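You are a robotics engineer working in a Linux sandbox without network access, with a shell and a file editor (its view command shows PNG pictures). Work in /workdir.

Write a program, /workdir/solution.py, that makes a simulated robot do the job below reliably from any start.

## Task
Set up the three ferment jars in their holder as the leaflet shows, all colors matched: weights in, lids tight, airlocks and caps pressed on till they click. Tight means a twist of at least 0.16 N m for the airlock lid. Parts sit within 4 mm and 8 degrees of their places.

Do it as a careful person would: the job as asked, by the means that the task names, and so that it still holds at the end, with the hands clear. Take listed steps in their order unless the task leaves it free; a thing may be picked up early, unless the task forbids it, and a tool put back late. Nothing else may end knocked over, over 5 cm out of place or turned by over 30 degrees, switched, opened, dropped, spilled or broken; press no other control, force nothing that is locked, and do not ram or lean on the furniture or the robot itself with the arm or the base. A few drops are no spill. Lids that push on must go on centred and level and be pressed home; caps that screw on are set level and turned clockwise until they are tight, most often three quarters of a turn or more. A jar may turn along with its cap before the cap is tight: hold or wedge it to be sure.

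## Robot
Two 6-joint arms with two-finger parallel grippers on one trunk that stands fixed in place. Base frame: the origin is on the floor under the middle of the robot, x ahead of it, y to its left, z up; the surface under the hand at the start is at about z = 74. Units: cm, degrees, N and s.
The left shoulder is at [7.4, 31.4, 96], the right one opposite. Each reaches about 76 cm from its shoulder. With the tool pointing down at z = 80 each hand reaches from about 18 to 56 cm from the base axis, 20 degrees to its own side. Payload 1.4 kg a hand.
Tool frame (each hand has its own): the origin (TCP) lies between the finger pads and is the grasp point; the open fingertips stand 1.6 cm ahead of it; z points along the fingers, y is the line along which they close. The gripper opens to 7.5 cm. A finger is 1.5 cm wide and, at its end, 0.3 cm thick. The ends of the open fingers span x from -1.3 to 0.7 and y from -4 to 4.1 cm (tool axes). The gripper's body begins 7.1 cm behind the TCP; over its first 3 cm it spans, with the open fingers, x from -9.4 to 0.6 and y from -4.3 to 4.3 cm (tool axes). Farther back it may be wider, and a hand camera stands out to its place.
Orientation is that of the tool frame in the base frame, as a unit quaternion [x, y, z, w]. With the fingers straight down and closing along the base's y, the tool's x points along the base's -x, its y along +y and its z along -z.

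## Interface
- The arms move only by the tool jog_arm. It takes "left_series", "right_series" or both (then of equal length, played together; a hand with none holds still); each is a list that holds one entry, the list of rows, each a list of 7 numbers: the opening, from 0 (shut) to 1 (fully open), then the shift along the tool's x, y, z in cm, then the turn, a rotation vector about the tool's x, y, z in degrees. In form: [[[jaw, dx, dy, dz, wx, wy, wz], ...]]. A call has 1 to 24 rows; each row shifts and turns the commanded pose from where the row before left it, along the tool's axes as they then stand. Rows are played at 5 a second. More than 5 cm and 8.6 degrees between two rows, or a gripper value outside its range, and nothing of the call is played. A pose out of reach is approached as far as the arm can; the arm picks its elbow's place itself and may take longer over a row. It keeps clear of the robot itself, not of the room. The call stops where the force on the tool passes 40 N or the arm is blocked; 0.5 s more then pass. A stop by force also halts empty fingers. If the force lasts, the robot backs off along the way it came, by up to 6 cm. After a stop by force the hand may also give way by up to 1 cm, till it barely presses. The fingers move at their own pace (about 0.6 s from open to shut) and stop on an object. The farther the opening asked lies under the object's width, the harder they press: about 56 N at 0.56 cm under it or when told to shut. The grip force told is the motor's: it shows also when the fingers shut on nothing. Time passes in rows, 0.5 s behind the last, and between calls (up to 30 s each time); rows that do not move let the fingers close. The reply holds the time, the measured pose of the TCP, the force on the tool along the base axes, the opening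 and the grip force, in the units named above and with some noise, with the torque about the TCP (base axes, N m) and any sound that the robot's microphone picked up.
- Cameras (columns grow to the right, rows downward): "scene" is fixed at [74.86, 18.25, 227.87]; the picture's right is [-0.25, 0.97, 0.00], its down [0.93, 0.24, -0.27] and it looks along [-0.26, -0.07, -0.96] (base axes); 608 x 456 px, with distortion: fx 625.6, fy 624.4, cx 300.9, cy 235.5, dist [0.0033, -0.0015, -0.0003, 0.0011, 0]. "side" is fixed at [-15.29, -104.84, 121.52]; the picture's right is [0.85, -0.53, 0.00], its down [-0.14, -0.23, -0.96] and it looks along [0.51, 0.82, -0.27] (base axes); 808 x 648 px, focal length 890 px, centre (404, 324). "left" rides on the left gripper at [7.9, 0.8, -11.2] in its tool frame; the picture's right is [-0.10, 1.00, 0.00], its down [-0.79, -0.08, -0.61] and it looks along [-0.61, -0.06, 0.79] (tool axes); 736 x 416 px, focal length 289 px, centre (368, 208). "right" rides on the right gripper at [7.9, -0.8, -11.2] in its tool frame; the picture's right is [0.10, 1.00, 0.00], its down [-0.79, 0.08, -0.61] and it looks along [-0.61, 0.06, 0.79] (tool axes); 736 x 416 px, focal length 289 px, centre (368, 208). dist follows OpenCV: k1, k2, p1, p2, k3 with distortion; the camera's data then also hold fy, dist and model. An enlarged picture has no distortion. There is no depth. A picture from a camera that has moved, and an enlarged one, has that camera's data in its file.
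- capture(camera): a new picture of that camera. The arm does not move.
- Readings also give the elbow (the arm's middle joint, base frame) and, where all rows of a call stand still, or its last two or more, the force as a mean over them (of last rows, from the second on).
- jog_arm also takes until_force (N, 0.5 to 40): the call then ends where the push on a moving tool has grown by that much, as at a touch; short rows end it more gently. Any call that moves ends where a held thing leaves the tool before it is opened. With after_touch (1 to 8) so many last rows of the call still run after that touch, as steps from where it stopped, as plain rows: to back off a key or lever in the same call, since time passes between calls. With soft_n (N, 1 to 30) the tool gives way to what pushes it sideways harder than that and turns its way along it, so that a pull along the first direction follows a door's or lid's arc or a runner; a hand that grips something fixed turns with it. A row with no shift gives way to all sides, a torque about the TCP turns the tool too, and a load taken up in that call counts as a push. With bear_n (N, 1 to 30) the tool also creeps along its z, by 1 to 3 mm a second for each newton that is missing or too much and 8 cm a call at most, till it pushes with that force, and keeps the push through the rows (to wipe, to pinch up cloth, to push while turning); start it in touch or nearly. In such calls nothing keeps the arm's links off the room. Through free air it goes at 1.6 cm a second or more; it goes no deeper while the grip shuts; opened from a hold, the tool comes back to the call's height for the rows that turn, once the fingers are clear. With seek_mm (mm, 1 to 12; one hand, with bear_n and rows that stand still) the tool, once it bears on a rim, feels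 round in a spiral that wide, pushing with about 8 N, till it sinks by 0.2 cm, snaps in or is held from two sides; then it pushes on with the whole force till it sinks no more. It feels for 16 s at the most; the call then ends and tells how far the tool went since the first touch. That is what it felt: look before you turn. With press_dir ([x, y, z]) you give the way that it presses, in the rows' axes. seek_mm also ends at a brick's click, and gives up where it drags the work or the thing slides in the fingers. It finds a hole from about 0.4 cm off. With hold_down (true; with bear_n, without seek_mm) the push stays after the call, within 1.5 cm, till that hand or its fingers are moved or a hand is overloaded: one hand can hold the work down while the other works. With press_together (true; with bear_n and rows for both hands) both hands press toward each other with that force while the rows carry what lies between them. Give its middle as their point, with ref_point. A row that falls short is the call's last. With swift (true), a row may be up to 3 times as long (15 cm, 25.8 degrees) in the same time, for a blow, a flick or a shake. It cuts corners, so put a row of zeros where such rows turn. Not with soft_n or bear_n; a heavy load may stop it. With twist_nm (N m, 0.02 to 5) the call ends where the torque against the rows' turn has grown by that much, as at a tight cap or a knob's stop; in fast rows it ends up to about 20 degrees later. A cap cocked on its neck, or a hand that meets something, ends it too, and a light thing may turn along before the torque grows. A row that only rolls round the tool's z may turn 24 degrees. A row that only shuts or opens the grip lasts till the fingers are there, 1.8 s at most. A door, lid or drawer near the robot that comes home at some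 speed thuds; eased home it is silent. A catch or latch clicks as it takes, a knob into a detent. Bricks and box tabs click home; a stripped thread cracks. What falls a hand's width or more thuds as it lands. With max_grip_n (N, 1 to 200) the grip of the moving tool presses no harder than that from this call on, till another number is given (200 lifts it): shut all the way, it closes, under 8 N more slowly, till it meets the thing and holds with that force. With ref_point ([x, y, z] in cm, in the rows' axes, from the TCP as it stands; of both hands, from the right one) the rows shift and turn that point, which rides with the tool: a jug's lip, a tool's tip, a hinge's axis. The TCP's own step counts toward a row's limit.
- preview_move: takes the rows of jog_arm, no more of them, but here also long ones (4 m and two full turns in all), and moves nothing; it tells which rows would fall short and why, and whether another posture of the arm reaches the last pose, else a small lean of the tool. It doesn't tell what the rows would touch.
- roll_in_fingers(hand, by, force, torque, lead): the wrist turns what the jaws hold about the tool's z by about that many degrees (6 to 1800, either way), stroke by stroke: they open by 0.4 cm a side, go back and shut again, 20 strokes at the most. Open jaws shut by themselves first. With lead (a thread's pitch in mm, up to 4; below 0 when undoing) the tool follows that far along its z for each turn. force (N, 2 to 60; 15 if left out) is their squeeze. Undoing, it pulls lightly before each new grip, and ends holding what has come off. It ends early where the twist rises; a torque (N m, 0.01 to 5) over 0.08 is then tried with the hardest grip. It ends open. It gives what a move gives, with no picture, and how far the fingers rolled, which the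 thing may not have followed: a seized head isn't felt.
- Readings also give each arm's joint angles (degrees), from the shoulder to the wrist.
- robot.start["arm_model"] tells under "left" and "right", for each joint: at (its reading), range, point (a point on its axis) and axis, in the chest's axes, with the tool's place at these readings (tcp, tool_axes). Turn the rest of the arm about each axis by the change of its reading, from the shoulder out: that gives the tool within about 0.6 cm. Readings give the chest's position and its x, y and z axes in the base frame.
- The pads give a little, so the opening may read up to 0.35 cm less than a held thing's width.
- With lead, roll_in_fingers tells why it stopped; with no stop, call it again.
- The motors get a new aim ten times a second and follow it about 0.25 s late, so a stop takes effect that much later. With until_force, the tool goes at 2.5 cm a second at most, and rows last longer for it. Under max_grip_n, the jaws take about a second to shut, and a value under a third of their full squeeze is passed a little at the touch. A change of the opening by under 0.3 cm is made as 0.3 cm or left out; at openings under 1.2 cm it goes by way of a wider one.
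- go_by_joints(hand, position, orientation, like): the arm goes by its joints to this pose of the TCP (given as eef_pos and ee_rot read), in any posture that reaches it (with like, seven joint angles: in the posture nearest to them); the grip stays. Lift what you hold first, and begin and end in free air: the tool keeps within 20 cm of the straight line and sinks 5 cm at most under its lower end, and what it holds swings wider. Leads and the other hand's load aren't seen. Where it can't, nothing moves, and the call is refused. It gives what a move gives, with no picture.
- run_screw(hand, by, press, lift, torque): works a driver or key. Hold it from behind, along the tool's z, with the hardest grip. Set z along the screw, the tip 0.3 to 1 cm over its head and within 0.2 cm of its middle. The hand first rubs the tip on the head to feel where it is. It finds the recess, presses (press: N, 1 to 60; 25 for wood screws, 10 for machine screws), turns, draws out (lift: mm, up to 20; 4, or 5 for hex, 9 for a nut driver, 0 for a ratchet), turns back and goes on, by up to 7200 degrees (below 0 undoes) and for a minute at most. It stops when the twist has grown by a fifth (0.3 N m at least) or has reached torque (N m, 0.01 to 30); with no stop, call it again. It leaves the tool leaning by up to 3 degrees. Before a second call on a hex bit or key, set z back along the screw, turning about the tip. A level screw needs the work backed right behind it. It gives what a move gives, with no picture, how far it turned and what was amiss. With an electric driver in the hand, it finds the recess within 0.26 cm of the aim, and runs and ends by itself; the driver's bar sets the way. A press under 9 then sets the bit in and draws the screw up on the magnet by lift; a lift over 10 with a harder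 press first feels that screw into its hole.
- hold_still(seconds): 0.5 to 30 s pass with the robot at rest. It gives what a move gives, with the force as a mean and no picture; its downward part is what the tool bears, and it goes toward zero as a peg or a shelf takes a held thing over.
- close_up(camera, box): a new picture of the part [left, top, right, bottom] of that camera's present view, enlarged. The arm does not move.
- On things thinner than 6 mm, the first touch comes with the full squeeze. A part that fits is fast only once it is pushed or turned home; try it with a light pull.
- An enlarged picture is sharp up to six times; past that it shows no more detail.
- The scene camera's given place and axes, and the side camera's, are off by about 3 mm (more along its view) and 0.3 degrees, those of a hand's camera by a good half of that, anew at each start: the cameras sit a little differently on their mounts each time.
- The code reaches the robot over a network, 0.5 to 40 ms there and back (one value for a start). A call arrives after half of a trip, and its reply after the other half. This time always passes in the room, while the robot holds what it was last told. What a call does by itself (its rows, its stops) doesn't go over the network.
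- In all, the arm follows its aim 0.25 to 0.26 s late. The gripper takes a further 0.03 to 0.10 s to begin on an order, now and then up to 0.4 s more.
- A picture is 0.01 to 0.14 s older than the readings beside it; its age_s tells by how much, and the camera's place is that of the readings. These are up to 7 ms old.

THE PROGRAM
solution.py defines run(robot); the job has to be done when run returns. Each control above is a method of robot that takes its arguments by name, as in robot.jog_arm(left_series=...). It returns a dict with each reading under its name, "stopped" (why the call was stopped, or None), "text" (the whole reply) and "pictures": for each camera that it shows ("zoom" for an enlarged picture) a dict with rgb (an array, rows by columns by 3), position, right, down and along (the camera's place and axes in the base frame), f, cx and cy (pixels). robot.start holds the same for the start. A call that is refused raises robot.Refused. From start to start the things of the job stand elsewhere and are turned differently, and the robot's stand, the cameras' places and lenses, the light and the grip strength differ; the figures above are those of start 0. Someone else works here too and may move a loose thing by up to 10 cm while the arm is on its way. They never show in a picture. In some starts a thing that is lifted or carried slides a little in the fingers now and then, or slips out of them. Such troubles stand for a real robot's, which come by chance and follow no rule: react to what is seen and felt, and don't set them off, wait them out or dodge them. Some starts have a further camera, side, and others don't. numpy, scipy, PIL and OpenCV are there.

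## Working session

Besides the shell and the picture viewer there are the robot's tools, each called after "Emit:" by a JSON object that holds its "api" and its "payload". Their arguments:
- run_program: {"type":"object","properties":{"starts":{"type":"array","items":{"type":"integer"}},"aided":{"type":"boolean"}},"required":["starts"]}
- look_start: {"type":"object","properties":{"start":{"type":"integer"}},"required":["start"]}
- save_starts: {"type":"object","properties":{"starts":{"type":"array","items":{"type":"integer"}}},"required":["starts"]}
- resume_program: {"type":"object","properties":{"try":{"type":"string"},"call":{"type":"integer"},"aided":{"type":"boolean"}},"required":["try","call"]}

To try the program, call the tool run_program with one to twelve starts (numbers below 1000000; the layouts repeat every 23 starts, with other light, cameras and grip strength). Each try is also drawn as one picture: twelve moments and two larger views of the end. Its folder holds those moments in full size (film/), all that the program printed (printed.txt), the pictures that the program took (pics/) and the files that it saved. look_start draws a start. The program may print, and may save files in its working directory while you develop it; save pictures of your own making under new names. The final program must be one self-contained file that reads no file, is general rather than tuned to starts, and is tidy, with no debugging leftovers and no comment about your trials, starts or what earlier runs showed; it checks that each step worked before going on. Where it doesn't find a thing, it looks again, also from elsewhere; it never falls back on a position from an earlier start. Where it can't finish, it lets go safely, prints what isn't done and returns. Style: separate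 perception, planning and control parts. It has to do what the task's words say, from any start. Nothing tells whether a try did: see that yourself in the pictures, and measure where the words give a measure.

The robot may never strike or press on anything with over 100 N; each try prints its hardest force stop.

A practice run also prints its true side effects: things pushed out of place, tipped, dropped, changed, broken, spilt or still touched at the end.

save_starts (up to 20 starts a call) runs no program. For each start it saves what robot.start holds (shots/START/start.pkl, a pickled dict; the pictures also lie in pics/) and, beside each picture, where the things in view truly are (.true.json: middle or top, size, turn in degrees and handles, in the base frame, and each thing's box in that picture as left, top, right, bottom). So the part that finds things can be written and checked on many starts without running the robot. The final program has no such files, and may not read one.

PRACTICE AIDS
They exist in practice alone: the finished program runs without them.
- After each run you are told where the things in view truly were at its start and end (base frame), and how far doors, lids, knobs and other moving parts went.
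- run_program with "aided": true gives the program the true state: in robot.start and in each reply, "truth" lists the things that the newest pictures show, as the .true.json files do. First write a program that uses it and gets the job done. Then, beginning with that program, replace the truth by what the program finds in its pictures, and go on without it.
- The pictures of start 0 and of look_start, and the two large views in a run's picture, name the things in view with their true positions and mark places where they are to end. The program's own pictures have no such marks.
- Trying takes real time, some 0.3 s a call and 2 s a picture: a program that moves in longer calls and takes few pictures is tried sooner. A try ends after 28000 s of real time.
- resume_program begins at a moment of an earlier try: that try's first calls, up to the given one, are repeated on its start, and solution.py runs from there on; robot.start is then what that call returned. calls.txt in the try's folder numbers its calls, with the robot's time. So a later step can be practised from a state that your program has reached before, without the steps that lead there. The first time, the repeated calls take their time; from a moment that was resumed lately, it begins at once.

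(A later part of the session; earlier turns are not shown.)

```bash
cd /workdir && cat src/d_detect.py
```

```text
# ======================================================================================
# Perception: finding things by their colours
# ======================================================================================

COLOURS = ('green', 'purple', 'orange')     # in the order of the holder's labels
TABLE_COLOUR = np.array([0.93, 1.0, 0.89])
TABLE_AREA = ((16.0, -62.0), (84.0, 76.0))


def table_grid(low, high, z, step):
    x, y = (np.arange(a, b + step / 2, step) for a, b in zip(low, high))
    return np.dstack([*np.meshgrid(x, y), np.full((len(y), len(x)), z)])


def colour_balance(views):
    """The gains of red, green and blue that give the table its true colour in one camera's pictures."""
    grid = table_grid((20, -35), (60, 55), TABLE, 1.5).reshape(-1, 3)
    colours = np.vstack([sample(v.rgb, v.project(grid)[None])[0][v.shows(grid)] for v in views]) + 1.0
    ratios = colours / colours[:, 1:2] / TABLE_COLOUR
    table = (np.abs(ratios - 1).max(1) < 0.17) & (colours[:, 1] > 50)
    return 1 / np.median(ratios[table], axis=0) if table.sum() > 30 else np.ones(3)


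def ramp(x, low, high):
    return np.clip((x - low) / (high - low), 0, 1)


def paint_maps(rgb):
    """For each paint, how much each pixel looks like it, from 0 to 1."""
    hue, saturation, value = cv2.split(cv2.cvtColor(rgb, cv2.COLOR_RGB2HSV))
    pale = saturation - 0.28 * ramp(value, 130, 45)

    def tint(hues, saturations, saturation=saturation):
        around = (hue - hues[0]) % 360 + hues[0]
        fits = np.minimum(ramp(around, *hues[:2]), ramp(around, hues[3], hues[2]))
        return np.minimum(fits, ramp(saturation, *saturations))

    table = tint((55, 70, 150, 175), (0.0, 0.04)) * ramp(pale, 0.3, 0.2)
    vivid = ramp(saturation + 0.001 * (value - 180) - 0.012 * (hue - 30), 0.62, 0.72)
    glaring = ramp(value, 215, 240) * ramp(hue, 35, 32)
    orange = tint((4, 12, 36, 40), (0.36, 0.44)) * np.maximum(vivid, glaring)
    bluish = ramp((0.8 * rgb[..., 0] + rgb[..., 2]) / (rgb[..., 1] + 0.1), 1.62, 1.665)
    maps = {
        'green': tint((74, 86, 130, 145), (0.2, 0.3), pale), 'green jar': tint((44, 52, 130, 145), (0.18, 0.28), pale),
        'purple': tint((280, 300, 350, 362), (0.13, 0.22)), 'purple jar': tint((280, 300, 368, 378), (0.2, 0.35)),
        'orange': orange, 'orange jar': np.maximum(orange, tint((4, 12, 24, 28), (0.45, 0.58))),
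        'blue': np.maximum(tint((135, 165, 220, 250), (0.03, 0.07)) * bluish, 0.45 * ramp(pale, 0.06, 0.0)),
        'clear': ramp(saturation, 0.45, 0.33) * (1 - 0.6 * table * ramp(saturation, 0.05, 0.1)),
        'wood': tint((8, 16, 46, 54), (0.28, 0.4)),
        'table': tint((55, 70, 190, 205), (0.0, 0.04)) * ramp(pale, 0.34, 0.24),
        'white': ramp(saturation, 0.33, 0.25) * ramp(value, 70, 110) * (1 - table),
    }
    for paint in maps:
        lit = ramp(value, 40, 80) if paint.startswith('orange') else ramp(value, 14, 32)
        maps[paint] = 0.35 + (maps[paint] - 0.35) * lit
    return {**maps, 'black': ramp(value, 110, 70) * ramp(saturation * value, 45, 25)}


def silhouette(points, to_pixels, image, value):
    corners = cv2.convexHull(np.round(np.clip(to_pixels(points), -2000, 4000) * 16).astype(np.int32))
    cv2.fillConvexPoly(image, corners, value, shift=4)


class Sight:
    """The paints that one shot shows, and which of its pixels are not yet accounted for."""

    def __init__(self, shot, gains):
        self.shot = shot
        rgb = cv2.GaussianBlur(shot.view().rgb.astype(np.float32), (0, 0), 0.8)
        self.paints = paint_maps(rgb * gains.astype(np.float32))
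        self.account_for(())

    def account_for(self, things):
        self.view = view = self.shot.view()
        regions = [apply(T, hull.points) for shape, T in view.blockers for hull in shape.hulls]
        regions += [apply(thing.T, points) for thing in things for points in thing.shape.covers]
        mask = np.ones(view.size[::-1], np.float32)
        for points in regions:
            if view.depth(points).min() > 1:
                silhouette(points, view.project, mask, 0)
        self.open = cv2.erode(mask, np.ones((5, 5)))

    def seen_from_above(self, grid, paints):
        """For each paint, on a level grid: +1 where it is seen, -1 where it is not, 0 where hidden."""
        pixels = self.view.project(grid)
        inside = ((pixels > 0) & (pixels < np.array(self.view.size) - 1)).all(-1) & (self.view.depth(grid) > 3)
        weight = (inside * sample(self.open, pixels) * ramp(unit(self.view.eye - grid)[..., 2], 0.3, 0.65)).astype(np.float32)
        return {paint: (2 * sample(self.paints[paint], pixels) - 1) * weight for paint in paints}, weight


def merged_from_above(sights, grid, paints):
    seen = [sight.seen_from_above(grid, paints) for sight in sights]
    total = np.maximum(sum(weight for _, weight in seen), 0.5)
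    return {paint: sum(maps[paint] for maps, _ in seen) / total for paint in paints}


def correlate(image, kernel):
    return cv2.filter2D(image, -1, kernel.astype(np.float32), borderType=cv2.BORDER_CONSTANT)


def find_flat(sights, pattern, z, yaws, taken=(), step=0.7):
    """The best pose for a flat pattern of (low corner, high corner, paint, weight), and its score up to 1."""
    grid = table_grid(*TABLE_AREA, z, step)
    paints = {patch[2] for patch in pattern}
    maps = merged_from_above(sights, grid, paints)
    for colour in paints & set(COLOURS):
        maps[colour] = cv2.dilate(maps[colour], np.ones((3, 3)))     # spreads it over a label's lettering
    half = int(max(np.linalg.norm(box(*patch[:2]), axis=1).max() for patch in pattern) / step) + 1
    best = (-np.inf, None)
    for yaw in yaws:
        R = rot(UP * yaw)
        kernels = np.zeros((len(pattern), 2 * half + 1, 2 * half + 1), np.float32)
        for kernel, (low, high, _, weight) in zip(kernels, pattern):
            silhouette(box(low, high), lambda p: p @ R[:2, :2].T / step + half, kernel, 1)
            kernel *= weight / kernel.sum() / sum(abs(patch[3]) for patch in pattern)
        score = sum(correlate(maps[paint], sum(k for k, patch in zip(kernels, pattern) if patch[2] == paint))
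                    for paint in paints)
        for T in taken:
            score[np.linalg.norm(grid - T[:3, 3], axis=-1) < 15] = -1
        at = np.unravel_index(score.argmax(), score.shape)
        best = max(best, (score[at], pose((*grid[at][:2], TABLE), R)), key=lambda pair: pair[0])
    return best[1], best[0]


def board_pattern(x, y):
    """A wooden board with bare table round it."""
    inner = [((-x, -y), (x, 1.5 - y)), ((-x, y - 1.5), (x, y)), ((-x, -y), (1.5 - x, y)), ((x - 1.5, -y), (x, y))]
    outer = [((-x, -y - 2), (x, -y - 0.5)), ((-x, y + 0.5), (x, y + 2)), ((-x - 2, -y), (-x - 0.5, y)), ((x + 0.5, -y), (x + 2, y))]
    return ([((-x, -y), (x, y), 'wood', 2)] + [(*patch, 'wood', 1) for patch in inner]
            + [(*patch, 'table', 1) for patch in outer])


HOLDER_PATTERN = board_pattern(14.5, 5.5) + [
    ((x - 3, LABEL_OFFSET - 0.9), (x + 3, LABEL_OFFSET + 0.9), colour, 1.5) for x, colour in zip(POCKETS[:2, 0], COLOURS)]
LEAFLET_PATTERN = [((0.5, -20), (2.5, 20), 'white', 3), ((-2.5, -20), (-0.5, 20), 'table', 3),
                   ((0.5, -20), (2.5, -17), 'white', 0.5), ((0.5, 17), (2.5, 20), 'white', 0.5),
                   ((0.5, -26), (2, -23), 'white', -0.5), ((0.5, 23), (2, 26), 'white', -0.5)]


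def own_paint(thing, colour=None):
    return 'blue' if thing.kind == 'weight' else (colour or thing.colour) + ' jar' * (thing.kind == 'jar')


def colour_lead(sights, thing, T, others):
    """By how much the thing's colour outdoes the two others at that pose, from -1 to 1."""
    points, amounts, total = apply(T, thing.shape.coat), np.zeros(len(COLOURS)), 1e-6
    for sight in sights if thing.colour else ():
        view = sight.shot.view(others)
        pixels = view.project(points[view.shows(points)])
        if len(pixels):
            amounts += [sample(sight.paints[own_paint(thing, colour)], pixels[None]).sum() * view.scale(T[:3, 3]) for colour in COLOURS]
            total += len(pixels) * view.scale(T[:3, 3])
    own = np.array(COLOURS) == thing.colour
    return (amounts[own].sum() - amounts[~own].max()) / total


def colour_share(sight, thing, others):
    """How much of the thing's colour shows where it is thought to be; None if that place can't be seen."""
    view = sight.shot.view(others)
    facing = thing.shape.coat[~thing.shape.hides(apply(inv(thing.T), view.eye), thing.shape.coat, -0.05)]
    points = apply(thing.T, facing)
    seen = view.shows(points, 6, 0.6)
    if seen.sum() < max(12, 0.6 * len(points)) or view.scale(thing.T[:3, 3]) < 6:
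        return None
    size = int(0.7 * view.scale(thing.T[:3, 3])) | 1
    paint = cv2.dilate(cv2.blur(sight.paints[own_paint(thing)], (3, 3)), np.ones((size, size)))
    return sample(paint, view.project(points[seen])[None]).mean()


def colour_spots(sights, paint, z, count, boards):
    """The places at that height with the most of a paint that is not yet accounted for."""
    grid = table_grid(*TABLE_AREA, z, 0.5)
    seen = [sight.seen_from_above(grid, [paint]) for sight in sights]
    amount = sum(np.maximum(maps[paint], 0) for maps, _ in seen) / (sum(weight for _, weight in seen) + 1)
    for board in boards:
        if board.kind == 'holder' and paint.startswith('orange'):     # its wood is nearly of that colour
            amount[(np.abs(apply(inv(board.T), grid)[..., :2]) < np.array(HOLDER_SIZE[:2]) / 2 + 1).all(-1)] *= 0.3
    amount = cv2.GaussianBlur(amount, (0, 0), 2.4) - 0.8 * cv2.GaussianBlur(amount, (0, 0), 8)
    spots = []
    while len(spots) < count and amount.max() > 0.02:
        spots.append(grid[np.unravel_index(amount.argmax(), amount.shape)])
        amount[np.linalg.norm(grid - spots[-1], axis=-1) < 3.2] = 0
    return spots


def match_paints(sights, thing, poses, spot, reach, step=0.3):
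    """Slides the thing from each pose, by up to reach, to where its paints match. Gives (score, pose) for each."""
    own, near = own_paint(thing), int(reach / step)
    half = int((4 + 1.1 * thing.shape.middle[2]) / step)
    grid = table_grid(spot[:2] - (half + near) * step, spot[:2] + (half + near) * step, spot[2], step)
    names = [own if paint == 'own' else paint for _, paint in thing.shape.paints]
    regions = [[apply(T, points) for points, _ in thing.shape.paints] for T in poses]
    total, area = np.zeros((2, len(poses), (2 * near + 1) ** 2))
    for sight in sights:
        maps, weight = sight.seen_from_above(grid, set(names))
        eye = sight.view.eye
        if weight[half:-half, half:-half].max() < 0.1:
            continue

        def to_cells(points):
            flat = eye + (points - eye) * (spot[2] - eye[2]) / np.minimum(points[:, 2:] - eye[2], -1)
            return (flat - spot)[:, :2] / step + half

        def summed(image, masks):
            used = masks.any(0)
            windows = np.lib.stride_tricks.sliding_window_view(image, used.shape)[:, :, used]
            return masks[:, used].astype(np.float32) @ windows.reshape(total.shape[1], -1).T * step ** 2 * unit(eye - spot)[2]

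        drawn = np.zeros((len(poses), 2 * half + 1, 2 * half + 1), np.uint8)
        for image, posed in zip(drawn, regions):
            for points, name in sorted(zip(posed, names), key=lambda pair: -np.linalg.norm(pair[0].mean(0) - eye)):
                silhouette(points, to_cells, image, names.index(name) + 1)
        shares = {name: (drawn == names.index(name) + 1) * (0.4 if name == 'clear' else 1) for name in names}
        around = np.array([cv2.dilate(image, np.ones((5, 5))) > 0 for image in drawn]) & (drawn == 0)
        score = sum(summed(maps[name], share) for name, share in shares.items()) - 0.7 * summed(np.maximum(maps[own], 0), around)
        seen = summed(weight, sum(shares.values()))
        if sight.shot.hand is None:
            seen = seen * ramp(score / (seen + 0.1), -0.6, -0.2)
            score = np.maximum(score, -0.2 * seen)
        total, area = total + score, area + seen
    scores = total / (area + 0.3 * np.pi * thing.shape.radius ** 2)
    return [(score.max(), shifted(T, (np.r_[divmod(score.argmax(), 2 * near + 1)[::-1], near] - near) * step))
            for T, score in zip(poses, scores)]
```

```bash
cd /workdir && sed -n 1,290p src/e_model.py
```

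```text
# ======================================================================================
# Perception: what is known of the table and of where the hands and cameras truly are
# ======================================================================================

SHAPES = {
    'holder': holder_shape(), 'jar tray': tray_shape(10, 13),
    'parts tray': tray_shape(11, 13, STANDS), 'leaflet': leaflet_shape(),
    'jar': jar_shape(), 'weight': weight_shape(), 'lid': lid_shape(), 'airlock': airlock_shape(), 'cap': cap_shape(),
}


class Spec(NamedTuple):
    """How a kind of part goes onto the thing below it."""
    below: str
    seat: float         # the height of its foot above that thing's foot in the end
    travel: float       # how far above the seat it meets the rim
    rest: float         # how far above the seat it comes to rest, if it has to be screwed or pressed home
    leeway: float       # how far off centre it may meet the rim
    squeeze: float
    weight: float
    tilts: tuple        # the tilts at which it can lie on the table, the usual one first (degrees)
    tipping: float      # how far from that one it may be let go, and still fall into it


SPECS = {
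    'jar': Spec('holder', POCKET_FLOOR, 1.4, 0.0, 0.17, 50, 3.0, (0, 90), 8),
    'weight': Spec('jar', 7.5, 3.3, 0.0, 0.22, 25, 0.4, (0, 90, 130), 50),
    'lid': Spec('jar', 9.5, 1.3, 0.6, 0.14, 30, 0.15, (0, 90, 152, 180), 55),
    'airlock': Spec('lid', 1.4, 1.2, 0.1, 0.14, 35, 0.1, (90, 180), 70),
    'cap': Spec('airlock', 6.33, 0.7, 0.1, 0.1, 35, 0.05, (0, 90, 180), 50),
}


class Thing:
    """A thing on the table. Its pose is kept relative to its base: a hand, another thing or nothing."""

    def __init__(self, kind, colour=None, T=None):
        self.kind, self.colour = kind, colour
        self.base, self.local = None, T
        self.seated = False     # it rests in its place
        self.engaged = False    # its thread or its snap has taken, so that it must not be lifted
        self.fitted = False     # it is screwed or pressed home, where it has to be
        self.tried = set()      # the grips that have been used on it
        self.upset = False      # it has fallen or could not be found, so that it may lie any way
        self.misses = []        # the places at which it got lost

    @property
    def shape(self):
        return SHAPES[self.kind]

    def __str__(self):
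        return f'{self.colour} {self.kind}' if self.colour else self.kind

    @property
    def T(self):
        base = np.eye(4) if self.base is None else self.base.T
        return None if base is None or self.local is None else base @ self.local

    @T.setter
    def T(self, T):
        self.local = T if self.base is None else inv(self.base.T) @ T

    def attach(self, base):
        T, self.base = self.T, base
        self.T = T

    def lose(self, fallen=False):
        if self.T is not None:
            self.misses.append(self.T[:3, 3])
        self.upset |= fallen or len(self.misses) > 1
        self.base, self.local, self.seated = None, None, False

    @property
    def overturned(self):
        return self.kind != 'airlock' and tilt_of(self.T) > 40


class Calibration:
    """A Kalman filter over the errors of the cameras' poses and the places of the large flat things.

    An arm's errors are offsets of its six joints, of its base and of its tool.
    """

    ARM = np.r_[[1.3 * DEG] * 6, [0.8] * 3, [0.4 * DEG] * 3, [0.2] * 3, [0.4 * DEG] * 3]
    SCENE = np.r_[0.4, 0.4, 0.8, [0.35 * DEG] * 3]
    PLANAR = [0, 1, 5]

    def __init__(self, landmarks):
        deviations = {'left': self.ARM, 'right': self.ARM, 'scene': self.SCENE}
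        deviations.update({thing: np.array([1.0, 1.0, 3 * DEG]) for thing in landmarks})
        ends = np.cumsum([len(d) for d in deviations.values()])
        self.index = {key: np.arange(end - len(d), end) for (key, d), end in zip(deviations.items(), ends)}
        self.covariance = np.diag(np.concatenate(list(deviations.values())) ** 2)
        self.errors = {key: np.zeros(len(deviations[key])) for key in ('left', 'right', 'scene')}

    def loosen(self, thing, shift, turn):
        """Allows for the thing having moved by about that much (cm, degrees)."""
        i = self.index[thing]
        self.covariance[i, i] += np.array([shift, shift, turn * DEG]) ** 2

    def _model(self, shot, thing):
        lever = transport(thing.T[:3, 3] - shot.T[:3, 3])
        H = np.zeros((6, len(self.covariance)))
        H[:, self.index[shot.camera.name]] = -lever @ shot.sensitivity()
        if thing in self.index:
            H[self.PLANAR, self.index[thing]] = 1
        play = spread(0.08, 0.2) if shot.hand else spread(0.03, 0.02)
        return H, lever @ np.linalg.inv(play) @ lever.T

    def expectation(self, shot, thing):
        """The covariance of the pose at which this shot will show the thing."""
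        H, noise = self._model(shot, thing)
        return H @ self.covariance @ H.T + noise

    def update(self, shot, thing, fit):
        H, noise = self._model(shot, thing)
        prior = H @ self.covariance @ H.T + noise
        gain = self.covariance @ H.T @ np.linalg.inv(prior)
        step = gain @ difference(fit.T, thing.T)
        self.covariance -= gain @ (prior - np.linalg.inv(np.linalg.inv(prior) + fit.information)) @ gain.T
        for key, i in self.index.items():
            if key in self.errors:
                self.errors[key] += step[i]
            elif key.local is not None:
                key.T = stepped(key.T, np.eye(6)[:, self.PLANAR] @ step[i])


class SceneCamera:
    """The fixed camera, described like an arm that never moves."""

    name, q, shape, mount = 'scene', None, None, np.eye(4)

    def __init__(self, picture, calibration):
        self.lens, self.given, self.errors = picture, View(picture).camera, calibration.errors['scene']

    def pose_at(self, _):
        return stepped(self.given, self.errors)

    def sensitivity(self, _):
        return np.eye(6)


class Shot:
    """A picture and the posture it was taken in, so that its camera's pose follows the calibration."""

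    def __init__(self, camera, picture, arms):
        self.camera, self.q, self.hand, self._view = camera, camera.q, camera.shape, View(picture)
        self.other_hands = [(arm.shape, arm.T) for arm in arms if arm is not camera]
        self.correction = np.eye(4)

    @property
    def T(self):
        return self.correction @ self.camera.pose_at(self.q)

    def sensitivity(self):
        return self.camera.sensitivity(self.q)

    def view(self, things=()):
        """The picture, with the hands and these things as what may hide others."""
        hands = self.other_hands + [(self.hand, self.T)] * bool(self.hand)
        self._view.camera = self.T @ self.camera.mount
        self._view.blockers = [(thing.shape, thing.T) for thing in things] + hands
        return self._view


def ground_height(points, boards):
    """The height of the table, or of the tray or holder, under each point."""
    height = np.full(points.shape[:-1], TABLE)
    for board in boards:
        x, y, top = BOARD_SIZES[board.kind]
        local = apply(inv(board.T), points)[..., :2]
        height = np.where((np.abs(local) < (x / 2, y / 2)).all(-1), TABLE + top, height)
        for pocket in POCKETS if board.kind == 'holder' else ():
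            height = np.where((np.abs(local - pocket) < POCKET_HALF).all(-1), TABLE + POCKET_FLOOR, height)
    return height


def resting_pose(shape, T, boards):
    """The pose near T in which the thing's middle lies lowest: level, or tipped over the edge of a board."""
    middle = apply(T, shape.middle)
    points = apply(T, shape.skin) - middle
    points = points[points[:, 2] < points[:, 2].min() + 1.3]
    ground = ground_height(points + middle, boards)
    if np.ptp(ground) == 0:
        return shifted(T, UP * (ground[0] - points[:, 2].min() - middle[2]))
    points = points[::len(points) // 250 + 1]
    tips = np.array([np.zeros(3)] + [level(a * DEG) * tip * DEG for tip in range(3, 25, 3) for a in range(0, 360, 30)])
    moved = points @ Rotation.from_rotvec(tips).as_matrix().transpose(0, 2, 1)
    heights = (ground_height(moved + middle, boards) - moved[..., 2]).max(1)
    best = (heights + 0.1 * np.linalg.norm(tips, axis=1)).argmin()
    return shifted(turned(T, tips[best], middle), UP * (heights[best] - middle[2]))


def rests(kind, tilt, step):
    """The poses in which a part lies at that tilt with its colour over the origin, turned in steps of degrees."""
    shape = SHAPES[kind]
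    yaws = range(0, 360 if tilt % 180 else 90 if kind == 'jar' else 1, step)
    turns = [rot(UP * yaw * DEG) @ rot((0, tilt * DEG, 0)) for yaw in yaws]
    return [pose(-np.r_[R[:2, 2] * shape.coat[:, 2].mean(), (shape.extent @ R[2]).min()], R) for R in turns]


def pose_doubt(thing, T, shift, height, tilt, yaw):
    """The information matrix for a thing at about T. A round thing's turn about its axis is left alone."""
    if abs(T[2, 2]) > 0.7:
        turn = spread(1, (tilt, tilt, yaw if thing.kind == 'jar' else 0.5), T[:3, :3])
    else:
        aside = unit(np.cross(UP, T[:3, 2]))
        axes = np.column_stack([aside, np.cross(T[:3, 2], aside), T[:3, 2]])
        turn = spread(1, (tilt, yaw, tilt if thing.kind == 'jar' else 0.5), axes)
    information = spread((shift, shift, height), 1)
    information[3:, 3:] = turn[3:, 3:]
    lever = transport(T[:3, :3] @ thing.shape.middle)
    return lever.T @ information @ lever


def likely_poses(sights, thing, known):
    """Poses at which a thing's paints show, the best first: each with its score, and whether that is in a stand."""
    boards = [other for other in known if other.kind in BOARD_SIZES]
    z = TABLE + {'jar': 5.0, 'airlock': 2.4}.get(thing.kind, 1.6)
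    ways = [T for tilt in SPECS[thing.kind].tilts[:None if thing.upset else 1] for T in rests(thing.kind, tilt, 15)]
    matches = []
    for spot in colour_spots(sights, own_paint(thing), z, 7, boards):
        poses = [shifted(T, np.r_[spot[:2], ground_height(spot, boards)]) for T in ways]
        matches += [(*match, False) for match in match_paints(sights, thing, poses, spot, 2.0)]
    for tray in boards if thing.kind == 'airlock' else ():
        for x, y in STANDS if tray.kind == 'parts tray' else ():
            T = tray.T @ pose((x, y, STAND_SEAT))
            if colour_lead(sights, thing, T, known) > 0:
                matches += [(*match, True) for match in match_paints(sights, thing, [T], T[:3, 3] + 3 * UP, 0.3)]
    points = np.vstack([thing.shape.extent[::4], np.outer((0.5, 1, 1.5), thing.shape.middle)])
    room = clearance(np.array([match[1] for match in matches] + [np.eye(4)]), points, set(known) - set(boards), False)
    matches = [(score + 0.3 * min(0, spare + 0.6), *rest) for (score, *rest), spare in zip(matches, room)]
    return sorted((match for match in matches if match[0] > -0.2), key=first, reverse=True)


def find_part(sights, thing, known):
    """Looks for a thing among what the known things leave unexplained. Gives its pose, or None."""
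    def apart(A, B):
        return max(np.linalg.norm(A[:2, 3] - B[:2, 3]) / 1.5, abs(A[2, 3] - B[2, 3]) / 0.5, angle_between(A[:3, 2], B[:3, 2]) / (9 * DEG),
                   abs(difference(A, B)[5]) / (20 * DEG) * (thing.kind == 'jar')) > 1

    for sight in sights:
        sight.account_for(known)
    boards = [other for other in known if other.kind in BOARD_SIZES]
    doubt, effort = ((0.5, 0.4, 7, 8), 10) if thing.upset else ((0.35, 0.15, 3, 7), 4)
    best, tried = (-np.inf, None), []
    for score, T, in_stand in likely_poses(sights, thing, known):
        if (score + 0.65) / 2 < best[0] or len(tried) >= 3 * effort:
            break
        if sum(np.linalg.norm(T[:2, 3] - other[:2, 3]) < 4.5 for other in tried) >= effort and not in_stand:
            continue
        nudges = [] if in_stand else [np.zeros(3)] + [0.6 * level(a * DEG) for a in range(0, 360, 90)]
        for rest in [shifted(resting_pose(thing.shape, shifted(T, nudge), boards), -nudge) for nudge in nudges] or [T]:
            if all(apart(rest, other) for other in tried):
                tried.append(rest)
                views = clearest_views([sight.shot.view(known) for sight in sights], thing.shape, rest)
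                fit = search_pose(views, thing.shape, rest, pose_doubt(thing, rest, *doubt), 0.3, 1, 100 * effort)
                misses = sum(np.linalg.norm(fit.T[:3, 3] - miss) < 1.5 for miss in thing.misses)
                if score + fit.merit > 0.4 and colour_lead(sights, thing, fit.T, known) > -0.03:
                    best = max(best, ((score + fit.merit) / 2 - 0.08 * misses, fit.T), key=first)
    return best[1]


def clearest_views(views, shape, T, count=4):
    """The views that show the most of a shape, in the most detail."""
    points = apply(T, shape.extent[::3])
    worth = [view.shows(points).mean() ** 2 * view.scale(T[:3, 3]) for view in views]
    return [views[i] for i in np.argsort(worth)[::-1][:count] if worth[i] >= 0.3 * max(worth)]


class World:
    """The things of the job, each with its pose once it has been found."""

    KINDS = ('jar', 'weight', 'lid', 'airlock', 'cap')

    def __init__(self):
        self.holder, self.leaflet = Thing('holder'), Thing('leaflet')
        self.trays = [Thing('parts tray'), Thing('jar tray')]
        self.boards = [self.holder, *self.trays]
        self.parts = {kind: [Thing(kind, None if kind == 'weight' else colour) for colour in COLOURS]
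                      for kind in self.KINDS}
        self.things = [*self.boards, self.leaflet, *itertools.chain(*self.parts.values())]

    def known(self, but=()):
        return [thing for thing in self.things if thing not in but and thing.T is not None]

    def place_of(self, part):
        """The part's place in the row of three."""
```

```bash
cd /workdir && sed -n 290,530p src/e_model.py
```

```text
        """The part's place in the row of three."""
        return self.parts[part.kind].index(part)

    def below(self, part):
        kind = SPECS[part.kind].below
        return self.holder if kind == 'holder' else self.parts[kind][self.place_of(part)]

    def seat(self, part, below=None):
        """The pose in which a part is to end, given that of the thing below it."""
        x, y = POCKETS[self.place_of(part)] if part.kind == 'jar' else (0, 0)
        return (self.below(part).T if below is None else below) @ pose((x, y, SPECS[part.kind].seat))

    def put_in_seat(self, part, fitted):
        """Notes that a part rests in its place, and from now on moves with the holder."""
        part.base, part.seated, part.fitted = self.holder, True, fitted
        part.T = shifted(self.seat(part), UP * (0 if fitted else SPECS[part.kind].rest))

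    def loose(self):
        return [thing for thing in self.known() if thing.kind in SPECS and thing.base is None]

    def fixed_to(self, thing):
        return [thing] + [other for other in self.known() if other.base is thing]

    def missing(self):
        return [thing for thing in self.things if thing.local is None]


class Eyes:
    """Takes pictures and keeps the world and the calibration up to date with them."""

    def __init__(self, robot, world, calibration, arms):
        self.robot, self.world, self.calibration, self.arms = robot, world, calibration, arms
        self.scene = SceneCamera(robot.start['pictures']['scene'], calibration)
        self.gains = {}

    def shoot(self, camera, points=None, most=3.0):
        """A picture; enlarged, by most at the most, to what it takes to show these points."""
        if points is None:
            picture = self.robot.capture(camera=camera.name)['pictures'][camera.name]
        else:
            view = View(camera.lens, camera.pose_at(camera.q) @ camera.mount)
            size = np.array(view.size, float)
            pixels = np.clip(view.project(points), 0, size)
            span = size * np.clip((np.ptp(pixels, axis=0) / size).max(), 1 / most, 1)
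            low = np.clip((pixels.min(0) + pixels.max(0) - span) / 2, 0, size - span)
            corners = [int(value) for value in np.r_[low, low + span]]
            picture = self.robot.close_up(camera=camera.name, box=corners)['pictures']['zoom']
        if camera is not self.scene:
            camera.locate(View(picture).camera @ inv(camera.mount))
        return Shot(camera, picture, self.arms)

    def overview(self):
        """Enlarged pictures of the whole table from the fixed camera."""
        return [self.shoot(self.scene, box((22, y, TABLE), (76, y + 44, TABLE + 2)), 4) for y in (-52, -14, 24)]

    def sights(self, shots):
        for name in {shot.camera.name for shot in shots} - set(self.gains):
            self.gains[name] = colour_balance([shot.view() for shot in shots if shot.camera.name == name])
        return [Sight(shot, self.gains[shot.camera.name]) for shot in shots]

    def fit_board(self, shot, board):
        group, doubt = self.world.fixed_to(board), self.calibration.expectation(shot, board)
        effort = (3, 2000) if np.diag(doubt)[:2].max() > 0.5 ** 2 else (1, 300)
        return search_pose([shot.view(self.world.known(group))], Group(group), board.T, np.linalg.inv(doubt), 0.5, *effort)

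    def calibrate(self, shots, boards):
        """Refines the cameras' poses and the boards' places, beginning with the most telling pictures.

        Gives the boards that ought to show but are not where they were thought to be.
        """
        pairs, merits = [], {}
        for shot, board in itertools.product(shots, (board for board in boards if board.local is not None)):
            group = self.world.fixed_to(board)
            length = seen_edges(shot.view(self.world.known(group)), Group(group), board.T, 1.0)[3].sum()
            if length > 35:
                pairs.append((length * (self.fit_board(shot, board).merit - 0.3 if len(shots) > 1 else 1), shot, board))
        for _, shot, board in sorted(pairs, key=first, reverse=True):
            fit = self.fit_board(shot, board)
            merits[board] = max(merits.get(board, 0), fit.merit)
            if fit.merit > 0.35 and fit.surprise < 30:
                self.calibration.update(shot, board, fit)
        return [board for board, merit in merits.items() if merit <= 0.35]

    def follow_boards(self, shots):
        """Calibrates, and allows for boards having been nudged. Gives those that have gone farther."""
        for board in self.world.boards:
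            self.calibration.loosen(board, 0.08, 0.3)
        strayed = self.calibrate(shots, self.world.boards)
        if strayed and all(shot.hand for shot in shots):
            second = self.shoot(self.scene, np.vstack([apply(board.T, 1.2 * board.shape.corners) for board in strayed]), 4)
            shots, strayed = [second, *shots], self.calibrate([second], strayed)
        for board in strayed:
            self.calibration.loosen(board, 1.0, 3.0)
        return self.calibrate(shots, strayed)

    def find_board(self, sights, board):
        """Finds the holder or a tray roughly, with the camera that shows it best."""
        x, y, top = BOARD_SIZES[board.kind]
        pattern, yaws = (HOLDER_PATTERN, 360) if board is self.world.holder else (board_pattern(x / 2, y / 2), 180)
        taken = [other.T for other in self.world.boards if other.local is not None]
        best = (None, 0.25)
        for name in ('scene', 'left', 'right'):
            own = [sight for sight in sights if sight.shot.camera.name == name]
            if own and best[1] < 0.5:
                found = find_flat(own, pattern, TABLE + top, np.arange(0, yaws, 6) * DEG, taken)
                best = max(best, found, key=lambda pair: pair[1])
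        board.T = best[0]
        self.calibration.loosen(board, 1.0, 2.0)

    def tell_trays_apart(self, shots):
        """The trays differ in their width and in the stands that one of them has, more likely at its far side."""
        def merit(tray, place, T):
            doubts = [(shot.view(), self.calibration.expectation(shot, place)) for shot in shots]
            return sum(search_pose([view], tray.shape, T, np.linalg.inv(doubt), 0.6, 1, 500).score for view, doubt in doubts
                       if view.shows(apply(place.T, place.shape.extent)).mean() > 0.6)

        trays, best = self.world.trays, {}
        for tray, place in itertools.product(trays, trays):
            poses = [place.T @ pose(rotation=rot(UP * k * np.pi / 2)) for k in range(4)]
            best[tray, place] = max(((merit(tray, place, T) + 0.1 * T[0, 0], T) for T in poses), key=first)
        places = max(itertools.permutations(trays), key=lambda places: sum(best[pair][0] for pair in zip(trays, places)))
        for tray, place in zip(trays, places):
            tray.T = best[tray, place][1]

    def find_leaflet(self, sights):
        leaflet = self.world.leaflet
        near = [sight for sight in sights if sight.shot.hand]
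        T, score = find_flat(near, LEAFLET_PATTERN, TABLE + 0.3, np.arange(-45, 46, 3) * DEG)
        if score > 0.3:
            views = clearest_views([sight.shot.view() for sight in near], leaflet.shape, T)
            leaflet.T = search_pose(views, leaflet.shape, T, spread((0.5, 1.5, 0.05), (0.1, 0.1, 1.5)), 1.0, 2, 600).T

    def find_parts(self, sights, parts):
        for part in sorted(parts, key=lambda part: -part.shape.radius):
            part.T = find_part(sights, part, self.world.known([part]))

    def forget_moved(self, sights):
        """Forgets the places of the loose parts whose colours no longer show there. Gives these parts."""
        gone = []
        for part in self.world.loose():
            shares = [colour_share(sight, part, self.world.known([part])) for sight in sights]
            if max((share for share in shares if share is not None), default=1) < 0.2:
                gone.append(part)
        for part in gone:
            part.lose()
        return gone

    def make_out(self, shots):
        """Finds whatever is missing or has moved in pictures of the whole table."""
        world, sights = self.world, self.sights(shots)
        for board in self.follow_boards(shots):
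            board.lose()
        for boards in ([world.holder], world.trays):
            lost = [board for board in boards if board.local is None]
            for board in lost:
                for sight in sights:
                    sight.account_for(())
                self.find_board(sights, board)
            if lost and boards is world.trays and all(tray.local is not None for tray in boards):
                self.tell_trays_apart(shots)
            self.calibrate(shots, lost)
        for sight in sights:
            sight.account_for(())
        if world.leaflet.local is None:
            self.find_leaflet(sights)
        self.forget_moved(sights)
        self.find_parts(sights, [thing for thing in world.missing() if thing.kind in SPECS])
        for thing in world.missing():
            thing.upset = True

    def watch(self, arm):
        """Looks round with a hand, and anew for loose parts that have moved. Tells if the holder is in its place."""
        shots = [self.shoot(arm)]
        strayed = self.follow_boards(shots)
        sights = self.sights(shots)
        self.find_parts(sights, self.forget_moved(sights))
        return self.world.holder not in strayed

    def measure(self, shots, thing, information):
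        """Fits a thing, with whatever is fixed to it, near where it is thought to be."""
        group = self.world.fixed_to(thing)
        views = [shot.view(self.world.known(group)) for shot in shots]
        shape, spacing = (Group(group), 0.3) if thing.kind in BOARD_SIZES else (thing.shape, 0.15)
        fits = [search_pose(views, shape, thing.T, information, spacing, 4, 1500)]
        if fits[0].score < 0.42:
            fits.append(search_pose(views, shape, thing.T, information / 3, spacing, 8, 4000))
        return max(fits, key=lambda fit: fit.score - 0.004 * surprise(fit.T, thing.T, information) ** 0.8)

    def inspect(self, arm, part):
        """Measures a part that the hand is about to take or has just set down. One of another colour does not count."""
        shot = self.shoot(arm, apply(part.T, 1.15 * part.shape.corners - (0, 0, 0.3)), 3)
        doubt = (0.2, 0.25, 1.5, 1) if part.seated else (0.5, 0.4, 6, 8) if part.upset else (0.4, 0.25, 4, 8)
        fit = self.measure([shot], part, pose_doubt(part, part.T, *doubt))
        return fit if colour_lead(self.sights([shot]), part, fit.T, self.world.known([part])) > -0.1 else Fit(part.T)

    def measure_held(self, shots, arm, slide):
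        """Measures how a part sits between the fingers, where it may have slid by about that much."""
        part, T = arm.held, arm.T
        information = spread((slide, 0.15, slide), (1.5, 15 * slide, 2.0), T[:3, :3])
        if part.kind != 'jar':
            information[3:, 3:] += np.outer(part.T[:3, 2], part.T[:3, 2]) / (0.5 * DEG) ** 2
        lever = transport(apply(T, PINCH) - part.T[:3, 3])
        return self.measure(shots, part, lever.T @ information @ lever)

    def find_in_hand(self, cameras, arm):
        """Measures anew a part that may have swung far round between the fingers."""
        part, start, pinch, fits = arm.held, arm.held.T, apply(arm.T, PINCH), []
        around = pinch + (0.8 * part.shape.reach + 1) * box((-1, -1, -1), (1, 1, 1))
        shots = [self.shoot(camera, around, 4) for camera in cameras]
        for angle in range(-100, 101, 20):
            part.T = turned(start, angle * DEG * arm.T[:3, 1], pinch)
            fit = self.measure_held(shots, arm, 0.5)
            fits.append((fit.merit * fit.length / (fit.length + 10) - 0.0005 * abs(angle), fit))
        part.T = start
        return max(fits, key=first)[1]

    def view_seat(self, part, arm, spotter):
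        """Shots of a part at its seat, by the hand and by a spotter, and that seat as the hand's camera has it.

        The spotter's shot is shifted till both show the thing below the part at the same place.
        """
        world, below = self.world, self.world.below(part)
        around = apply(world.seat(part), box((-5, -6, 0), (5, 5, 2))) if below is world.holder else apply(below.T, below.shape.extent)
        region = np.vstack([apply(part.T, 1.1 * part.shape.extent), around[around[:, 2] > around[:, 2].max() - 7.2]])
        shots = [self.shoot(arm, region, 4)]
        doubt = spread(0.2, 0.4) if below is world.holder else pose_doubt(below, below.T, 0.17, 0.12, 0.8, 1)
        T = self.measure(shots, below, doubt).T
        if spotter:
            shot = self.shoot(spotter, region, 6)
            fit = self.measure([shot], below, np.linalg.inv(self.calibration.expectation(shot, below) + np.linalg.inv(spread(0.15, 0.3))))
            if fit.score > 0.25:
                shot.correction = T @ inv(fit.T)
                shots.append(shot)
        return shots, world.seat(part, T)
```

```bash
cd /workdir && cat src/f_tasks.py
```

```text
# ======================================================================================
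# Planning: which hand takes a part, how, and whether it sets it down on the way
# ======================================================================================

PINCH = np.array([0.1, 0.0, 1.0])       # the point between the pads that comes onto a part's axis
REGRASP_COST = 1.5


def way_out(poses):
    """The direction in which the hand leaves a grasp: up, and back along its fingers."""
    y, z = poses[..., :3, 1], poses[..., :3, 2]
    return unit(UP - y * y[..., 2:] - z)


def standoff(arm, T):
    """The pose from which the hand looks at what it grasps at T: as far back as it gets with ease."""
    backs = np.array([4.5, 3.5, 2.5, 1.5, 0.8])
    poses = np.array([shifted(T, back * way_out(T)) for back in backs])
    return poses[np.argmin(arm.strain(poses) - backs)]


def spins(kind):
    """The turns about its axis that leave a part as it was."""
    return np.array([pose(rotation=rot(UP * a * DEG)) for a in range(0, 360, 90 if kind == 'jar' else 10)])


class Grip:
    """One way to hold a part: offsets are the hand's poses in the part's frame, all round its axis."""

    def __init__(self, kind, height, width, tilt, turn=0, cost=0.0, final=True, deeper=0.0):
        R = hand_rotation(turn * DEG, tilt * DEG)
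        self.offsets = spins(kind) @ pose(height * UP - R @ (PINCH - deeper * UP), R)
        self.height, self.width, self.tilt, self.final = height, width, tilt, final
        self.cost = cost + 0.4 * (min(abs(tilt - 10), 70) / 45) ** 2


GRIPS = {
    'jar': [Grip('jar', 9.8, 5.15, tilt, turn) for tilt in range(0, 50, 7) for turn in range(0, 90, 15)],
    'weight': [Grip('weight', 2.45, 1.3, tilt) for tilt in range(0, 56, 5)],
    'lid': [Grip('lid', 1.05, 5.76, tilt) for tilt in range(0, 56, 5)],
    'cap': [Grip('cap', 1.0, 3.9, tilt) for tilt in range(0, 61, 5)],
    'airlock': [Grip('airlock', height, width, tilt, 0, cost, height > 2)
                for height, width, cost in ((5.6, 3.2, 0), (4.4, 3.2, 0.1), (3.1, 3.2, 0.3), (0.6, 1.0, 0.8))
                for tilt in np.r_[0:82:7.5, 90:150:15, -135:-44:15]],
}
TURNING_GRIPS = [Grip('lid', 0.85, 5.76, tilt, deeper=0.3) for tilt in range(0, 66, 5)]
WAISTS = {'jar': ((5.2, 5.8), (7.2, 5.8)), 'weight': ((0.6, 4.2),), 'lid': ((0.8, 5.76),), 'cap': ((0.55, 3.9),)}


def untried(part, grips):
    return [grip for grip in grips if grip not in part.tried] or grips


def reach_cost(arm, poses, rise):
    """How awkward it is for the arm to be at each pose and to rise from there."""
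    cost = np.full(len(poses), np.inf)
    hanging = poses[:, 2, 2] < -0.1
    cost[hanging] = np.maximum(arm.strain(poses[hanging]), arm.strain(moved(poses[hanging], rise * UP)))
    return cost


def room_at(poses, opening, things):
    """The hand's clearance on its way into each pose. It may come nearer to what bears the part."""
    way = np.concatenate([moved(poses, back * way_out(poses)) for back in (0, 1.5, 4)])
    points = HAND_POINTS.at(opening)
    bearing = [thing for thing in things if thing.kind in BOARD_SIZES
               or np.linalg.norm(thing.T[:2, 3] - apply(poses[0], PINCH)[:2]) < 1]
    room = np.minimum(clearance(way, points, bearing) + 0.5,
                      clearance(way, points, [thing for thing in things if thing not in bearing], False))
    return room.reshape(3, -1).min(0)


def best_pose(arm, poses, opening, things, rise):
    """The cost of the easiest of these hand poses, and that pose."""
    cost = reach_cost(arm, poses, rise)
    order = np.argsort(cost)[:(cost < 5).sum()]
    best = (np.inf, None)
    for some in np.split(order, [3, 9]):
        if len(some) and cost[some[0]] < best[0] - 0.05:
            room = room_at(poses[some], opening, things)
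            total = cost[some] + np.where(room > -0.4, 3 * np.maximum(0, 0.8 - room) ** 2, np.inf)
            best = min(best, (total.min(), poses[some[total.argmin()]]), key=first)
    return best


def best_grasp(arm, grip, T, things):
    return best_pose(arm, T @ grip.offsets, grip.width + 1.2, things, 2.5)


def best_release(arm, kind, offsets, width, seat, things):
    """The same for letting go at a seat, with the height from which a weight drops the last bit."""
    best = (np.inf, None, 0)
    for drop in (0.1, 0.45, 0.8, 1.2) if kind == 'weight' else (0,):
        if drop < best[0]:
            cost, T = best_pose(arm, shifted(seat, drop * UP) @ offsets, width + 0.8, things, SPECS[kind].travel + 1.5 - drop)
            best = min(best, (cost + drop, T, drop), key=first)
    return best


def widest_opening(T, width, things):
    openings = np.minimum(width + np.array([2.4, 2.0, 1.6, 1.2, 0.9]), 7.45)
    return max(openings, key=lambda opening: min(room_at(T[None], opening, things)[0], (opening - width) / 2))


class Costs:
    """What each arm and grip costs with a part at T: bounds from reach alone, the rest only when asked for."""

    def __init__(self, arms, grips, T, exact):
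        poses = T @ np.concatenate([grip.offsets for grip in grips])
        self.bounds = {(arm, grip): grip.cost / 2 + cost.min() for arm in arms
                       for grip, cost in zip(grips, np.split(reach_cost(arm, poses, 2.5), len(grips)))}
        self.of = functools.cache(lambda key: key[1].cost / 2 + exact(*key))


def cheapest(keys, count, *costs):
    """The keys with the lowest sum of these costs, each with that sum."""
    found = []
    for bound, key in sorted(((sum(c.bounds.get(key, np.inf) for c in costs), key) for key in keys), key=first):
        if bound >= (found[-1][0] - 0.05 if len(found) == count else np.inf):
            break
        found = sorted(found + [(sum(c.of(key) for c in costs), key)], key=first)[:count]
    return [(cost, key) for cost, key in found if np.isfinite(cost)]


def free_places(things):
    """Places on the bare table where a part may lie between two grasps, each with the cost of its being crowded."""
    grid = table_grid((24, -35), (49, 50), TABLE, 5.0).reshape(-1, 3)
    ring = np.vstack([outline(0.3, radius, count=16) for radius in (1, 3.2, 5.5)])
    room = clearance(np.array([pose(place) for place in grid]), ring, things, False)
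    return grid[room > 0.5], 0.2 * (2 - room[room > 0.5])


def free_spots(part, things):
    """The poses in which a part may lie at those places, with the same costs."""
    places, crowding = free_places(things)
    ways = rests(part.kind, SPECS[part.kind].tilts[0], 30)
    return np.array([shifted(T, place) for place in places for T in ways]), np.repeat(crowding, len(ways))


class Move(NamedTuple):
    """An arm takes a part with a grip, to its seat or else to a spot on the table."""
    cost: float
    arm: object = None
    grip: Grip = None
    spot: np.ndarray = None


def leg_costs(arms, costs, spots):
    """The likeliest arms and grips for one leg, and what each costs when that leg ends at each spot."""
    keys, totals = [], [np.full(len(spots), np.inf)]
    for arm, steep in itertools.product(arms, range(-1, 2)):
        own = [key for key in costs.bounds if key[0] is arm and np.clip(key[1].tilt // 60, -1, 1) == steep]
        for cost, (arm, grip) in cheapest(own, 3, costs):
            poses = spots[:, None] @ grip.offsets
            room = (poses[:12, :, 2, :3] @ HAND_POINTS.at(grip.width + 1.2).T).min(-1) + poses[:12, :, 2, 3] - TABLE
            room = np.resize(room, poses.shape[:2])
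            there = np.where(room > 0.1, 3 * np.maximum(0, 0.3 - room) ** 2, np.inf)
            there[room > 0.1] += reach_cost(arm, poses[room > 0.1], 0)
            keys.append((arm, grip))
            totals.insert(-1, cost + grip.cost / 2 + there.min(1))
    return keys, np.array(totals)


def plan_move(arms, part, seat, things, rough=False):
    """The next move for a part: straight to its seat, or by way of the table for a better grasp."""
    grips = untried(part, GRIPS[part.kind])
    picks = Costs(arms, grips, part.T, lambda arm, grip: best_grasp(arm, grip, part.T, things)[0])
    places = Costs(arms, [grip for grip in grips if grip.final], seat,
                   lambda arm, grip: best_release(arm, part.kind, grip.offsets, grip.width, seat, things)[0])
    best = min([Move(cost, *key) for cost, key in cheapest(picks.bounds, 1, picks, places)], default=Move(np.inf))
    if best.cost < REGRASP_COST:
        return best
    detour = REGRASP_COST + sum(min(cheapest(c.bounds, 1, c), default=[np.inf])[0] for c in (picks, places))
    if rough or best.cost <= detour:
        return best._replace(cost=min(best.cost, detour))
    spots, crowding = free_spots(part, things)
    extra = REGRASP_COST + crowding + 0.01 * np.linalg.norm(spots[:, :2, 3] - (part.T[:2, 3] + seat[:2, 3]) / 2, axis=1)
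    (takers, there), (bringers, onward) = leg_costs(arms, picks, spots), leg_costs(arms, places, spots)
    totals = there.min(0) + onward.min(0) + extra
    for i in np.argsort(totals)[:60]:
        if totals[i] >= best.cost - 0.05:
            break
        legs = (takers[there[:, i].argmin()], bringers[onward[:, i].argmin()])
        cost = picks.of(legs[0]) + places.of(legs[1]) + extra[i]
        cost += sum(grip.cost / 2 + best_grasp(arm, grip, spots[i], things)[0] for arm, grip in legs)
        best = min(best, Move(cost, *legs[0], spots[i]), key=first)
    return best


def plan_next(arms, world, parts):
    """Of these parts, the one to fit next: that which the others would hinder the most if they went first."""
    def urgency(part):
        now = plan_move(arms, part, world.seat(part), world.known([part]), True).cost
        others = [Thing(other.kind, T=world.seat(other)) for other in parts if other is not part]
        later = plan_move(arms, part, world.seat(part), world.known(parts) + others, True).cost
        distance = min(np.linalg.norm((world.seat(part)[:3, 3] - arm.chain.points[0])[:2]) for arm in arms)
        return min(later, 20) - min(now, 25) + 0.02 * distance

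    return parts[0] if len(parts) == 1 else max(parts, key=urgency)


def releases(kind, local, width):
    """The hand's poses over the origin for letting go of a part that it holds that way, tilted by more and more.

    Each comes with a cost: for how far from the usual the part will come to lie, and for how far it falls.
    """
    spec, shape, swings = SPECS[kind], SHAPES[kind], np.arange(-72, 80, 4)
    hands = np.array([pose(rotation=hand_rotation(0, swing * DEG)) for swing in swings])
    parts = hands @ local
    lowest = np.minimum((parts[:, 2, :3] @ shape.extent.T).min(1) + parts[:, 2, 3],
                        (hands[:, 2, :3] @ HAND_POINTS.at(width + 1.2).T).min(1) - 0.7)
    costs = (swings / 65) ** 4
    for i, (T, tilt) in enumerate(zip(parts, tilt_of(parts))):
        usual, *others = spec.tilts
        end = usual if abs(tilt - usual) <= spec.tipping else min([other for other in others if other > tilt - 3] or others[-1:])
        fall = apply(T, shape.middle)[2] - lowest[i] - apply(rests(kind, end, 360)[0], shape.middle)[2]
        costs[i] += abs(end - usual) / 25 + abs(tilt - end) / 60 + abs(tilt - usual) / 100 + max(fall, 0) * (0.4 + spec.weight)
    return moved(hands, -lowest[:, None] * UP), costs


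@functools.cache
def righting_grips(kind):
    """Grips from all sides on an overturned part, each costed by the best way to let go of it again."""
    grips = [Grip(kind, *waist, tilt, final=False) for waist in WAISTS[kind] for tilt in np.arange(-180, 180, 7.5)]
    for grip in grips:
        grip.cost = 2 * releases(kind, inv(grip.offsets[0]), grip.width)[1].min()
    return grips


def plan_righting(arms, part, things):
    """The move that lets an overturned part be put down as near to upright as one grasp can."""
    picks = Costs(arms, untried(part, righting_grips(part.kind)), part.T, lambda arm, grip: best_grasp(arm, grip, part.T, things)[0])
    return min([Move(cost, *key) for cost, key in cheapest(picks.bounds, 1, picks)], default=Move(np.inf))


def plan_set_down(arm, things):
    """The pose in which the arm best leaves what it holds on the table, handy for the next grasp; or None."""
    part = arm.held
    hands, costs = releases(part.kind, part.local, arm.grip.width)
    places, crowding = free_places(things)
    outward = (places - arm.chain.points[0]) * (1, 1, 0)
    handy = crowding + 0.02 * np.linalg.norm(places - part.T[:3, 3], axis=1) + ((np.linalg.norm(outward, axis=1) - 33) / 15) ** 2
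    poses, totals = [], []
    for i, yaw in itertools.product(np.argsort(costs)[:12], range(0, 360, 30)):
        poses.append(moved(np.tile(turned(hands[i], UP * yaw * DEG, np.zeros(3)), (len(places), 1, 1)), places))
        axis = (poses[-1][0] @ part.local)[:3, 2]
        totals.append(costs[i] + handy + 0.5 * (unit(outward) @ axis) ** 2 + reach_cost(arm, poses[-1], 2.5))
    poses, totals = np.concatenate(poses), np.concatenate(totals)
    for i in np.argsort(totals)[:min(80, np.isfinite(totals).sum())]:
        if room_at(poses[i:i + 1], arm.grip.width + 1.2, things)[0] > 0.6:
            return poses[i] @ part.local
    return None


class Hold(NamedTuple):
    """An arm takes hold of a seated part with its hand at T, and can turn it by arc from there."""
    cost: float
    arm: object = None
    grip: Grip = None
    T: np.ndarray = None
    arc: float = 0.0


def plan_press(arms, part, things):
    """The hold from which a seated part can be pressed the hardest."""
    holds = [Hold(np.inf)]
    for arm, grip in itertools.product(arms, untried(part, GRIPS[part.kind])):
        cost, T = best_grasp(arm, grip, part.T, things) if grip.final else (np.inf, None)
        if np.isfinite(cost):
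            holds.append(Hold(cost + grip.cost + 200 / min(arm.hardest_push(T), 45), arm, grip, T))
    return min(holds, key=first)


def plan_turn(arms, lid, things):
    """The hold from which a seated lid can be turned the farthest with ease, up to half a turn."""
    holds, points = [Hold(np.inf)], HAND_POINTS.at(7.3)
    for arm, grip in itertools.product(arms, untried(lid, TURNING_GRIPS)):
        poses = (lid.T @ grip.offsets)[::-1]
        q = arm.joints_for(poses)
        strain = np.maximum(arm.chain.strain(q), arm.strain(moved(poses, 1.5 * UP)))
        free = strain < 2.0
        if free.any():
            free[free] = clearance(poses[free], points, things) > 0.15
        onward = free & np.roll(free, -1) & (np.abs(np.roll(q, -1, axis=0) - q).max(1) < 0.6)
        for start in np.flatnonzero(onward):
            for steps in range(1, np.argmin(np.r_[np.roll(onward, -start)[:18], False]) + 1):
                cost = 30 / steps + strain[start] + np.roll(strain, -start)[:steps + 1].max() / 2 + grip.cost
                holds.append(Hold(cost, arm, grip, poses[start], steps * 10 * DEG))
    return min(holds, key=first)


def plan_lookouts(spotter, arm, points, things):
    """Poses from which the free hand sees these points from another side than the working hand, the best first."""
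    target = points.mean(0)
    own = unit(apply(arm.T, arm.mount[:3, 3]) - target)
    poses, costs = [], []
    for azimuth, elevation, distance, slant in itertools.product(range(0, 360, 12), (10, 20, 32), (27, 32, 39, 47), (12, 30, 48)):
        ray = np.cos(elevation * DEG) * level(azimuth * DEG) + np.sin(elevation * DEG) * UP
        R = hand_rotation((azimuth + 180) * DEG, (90 - elevation - slant) * DEG)
        poses.append(pose(target + distance * ray - R @ spotter.mount[:3, 3], R))
        costs.append(3 * (ray @ own) ** 2 + 0.03 * distance + 0.015 * elevation)
    costs = np.array(costs) + spotter.strain(np.array(poses))
    blockers, best = [(thing.shape, thing.T) for thing in [*things, arm]], []
    for i in np.argsort(costs):
        if costs[i] >= min(best[-1][0] if len(best) == 4 else 5, 5):
            break
        T = poses[i]
        apart = room_to_robot(spotter, spotter.joints_for(T), arm)
        if apart > 0.5 and clearance(T[None], HAND_POINTS.at(spotter.OPEN), things)[0] >= 1.6:
            view = View(spotter.lens, T @ spotter.mount, blockers + [(gripper_shape(spotter.OPEN), T)])
            hidden = 1 - view.shows(points, 10, 0.4).mean()
            best = sorted(best + [(costs[i] + 4 * hidden + 0.1 * max(0, 5 - apart), T)], key=first)[:4]
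    return [T for _, T in best]
```

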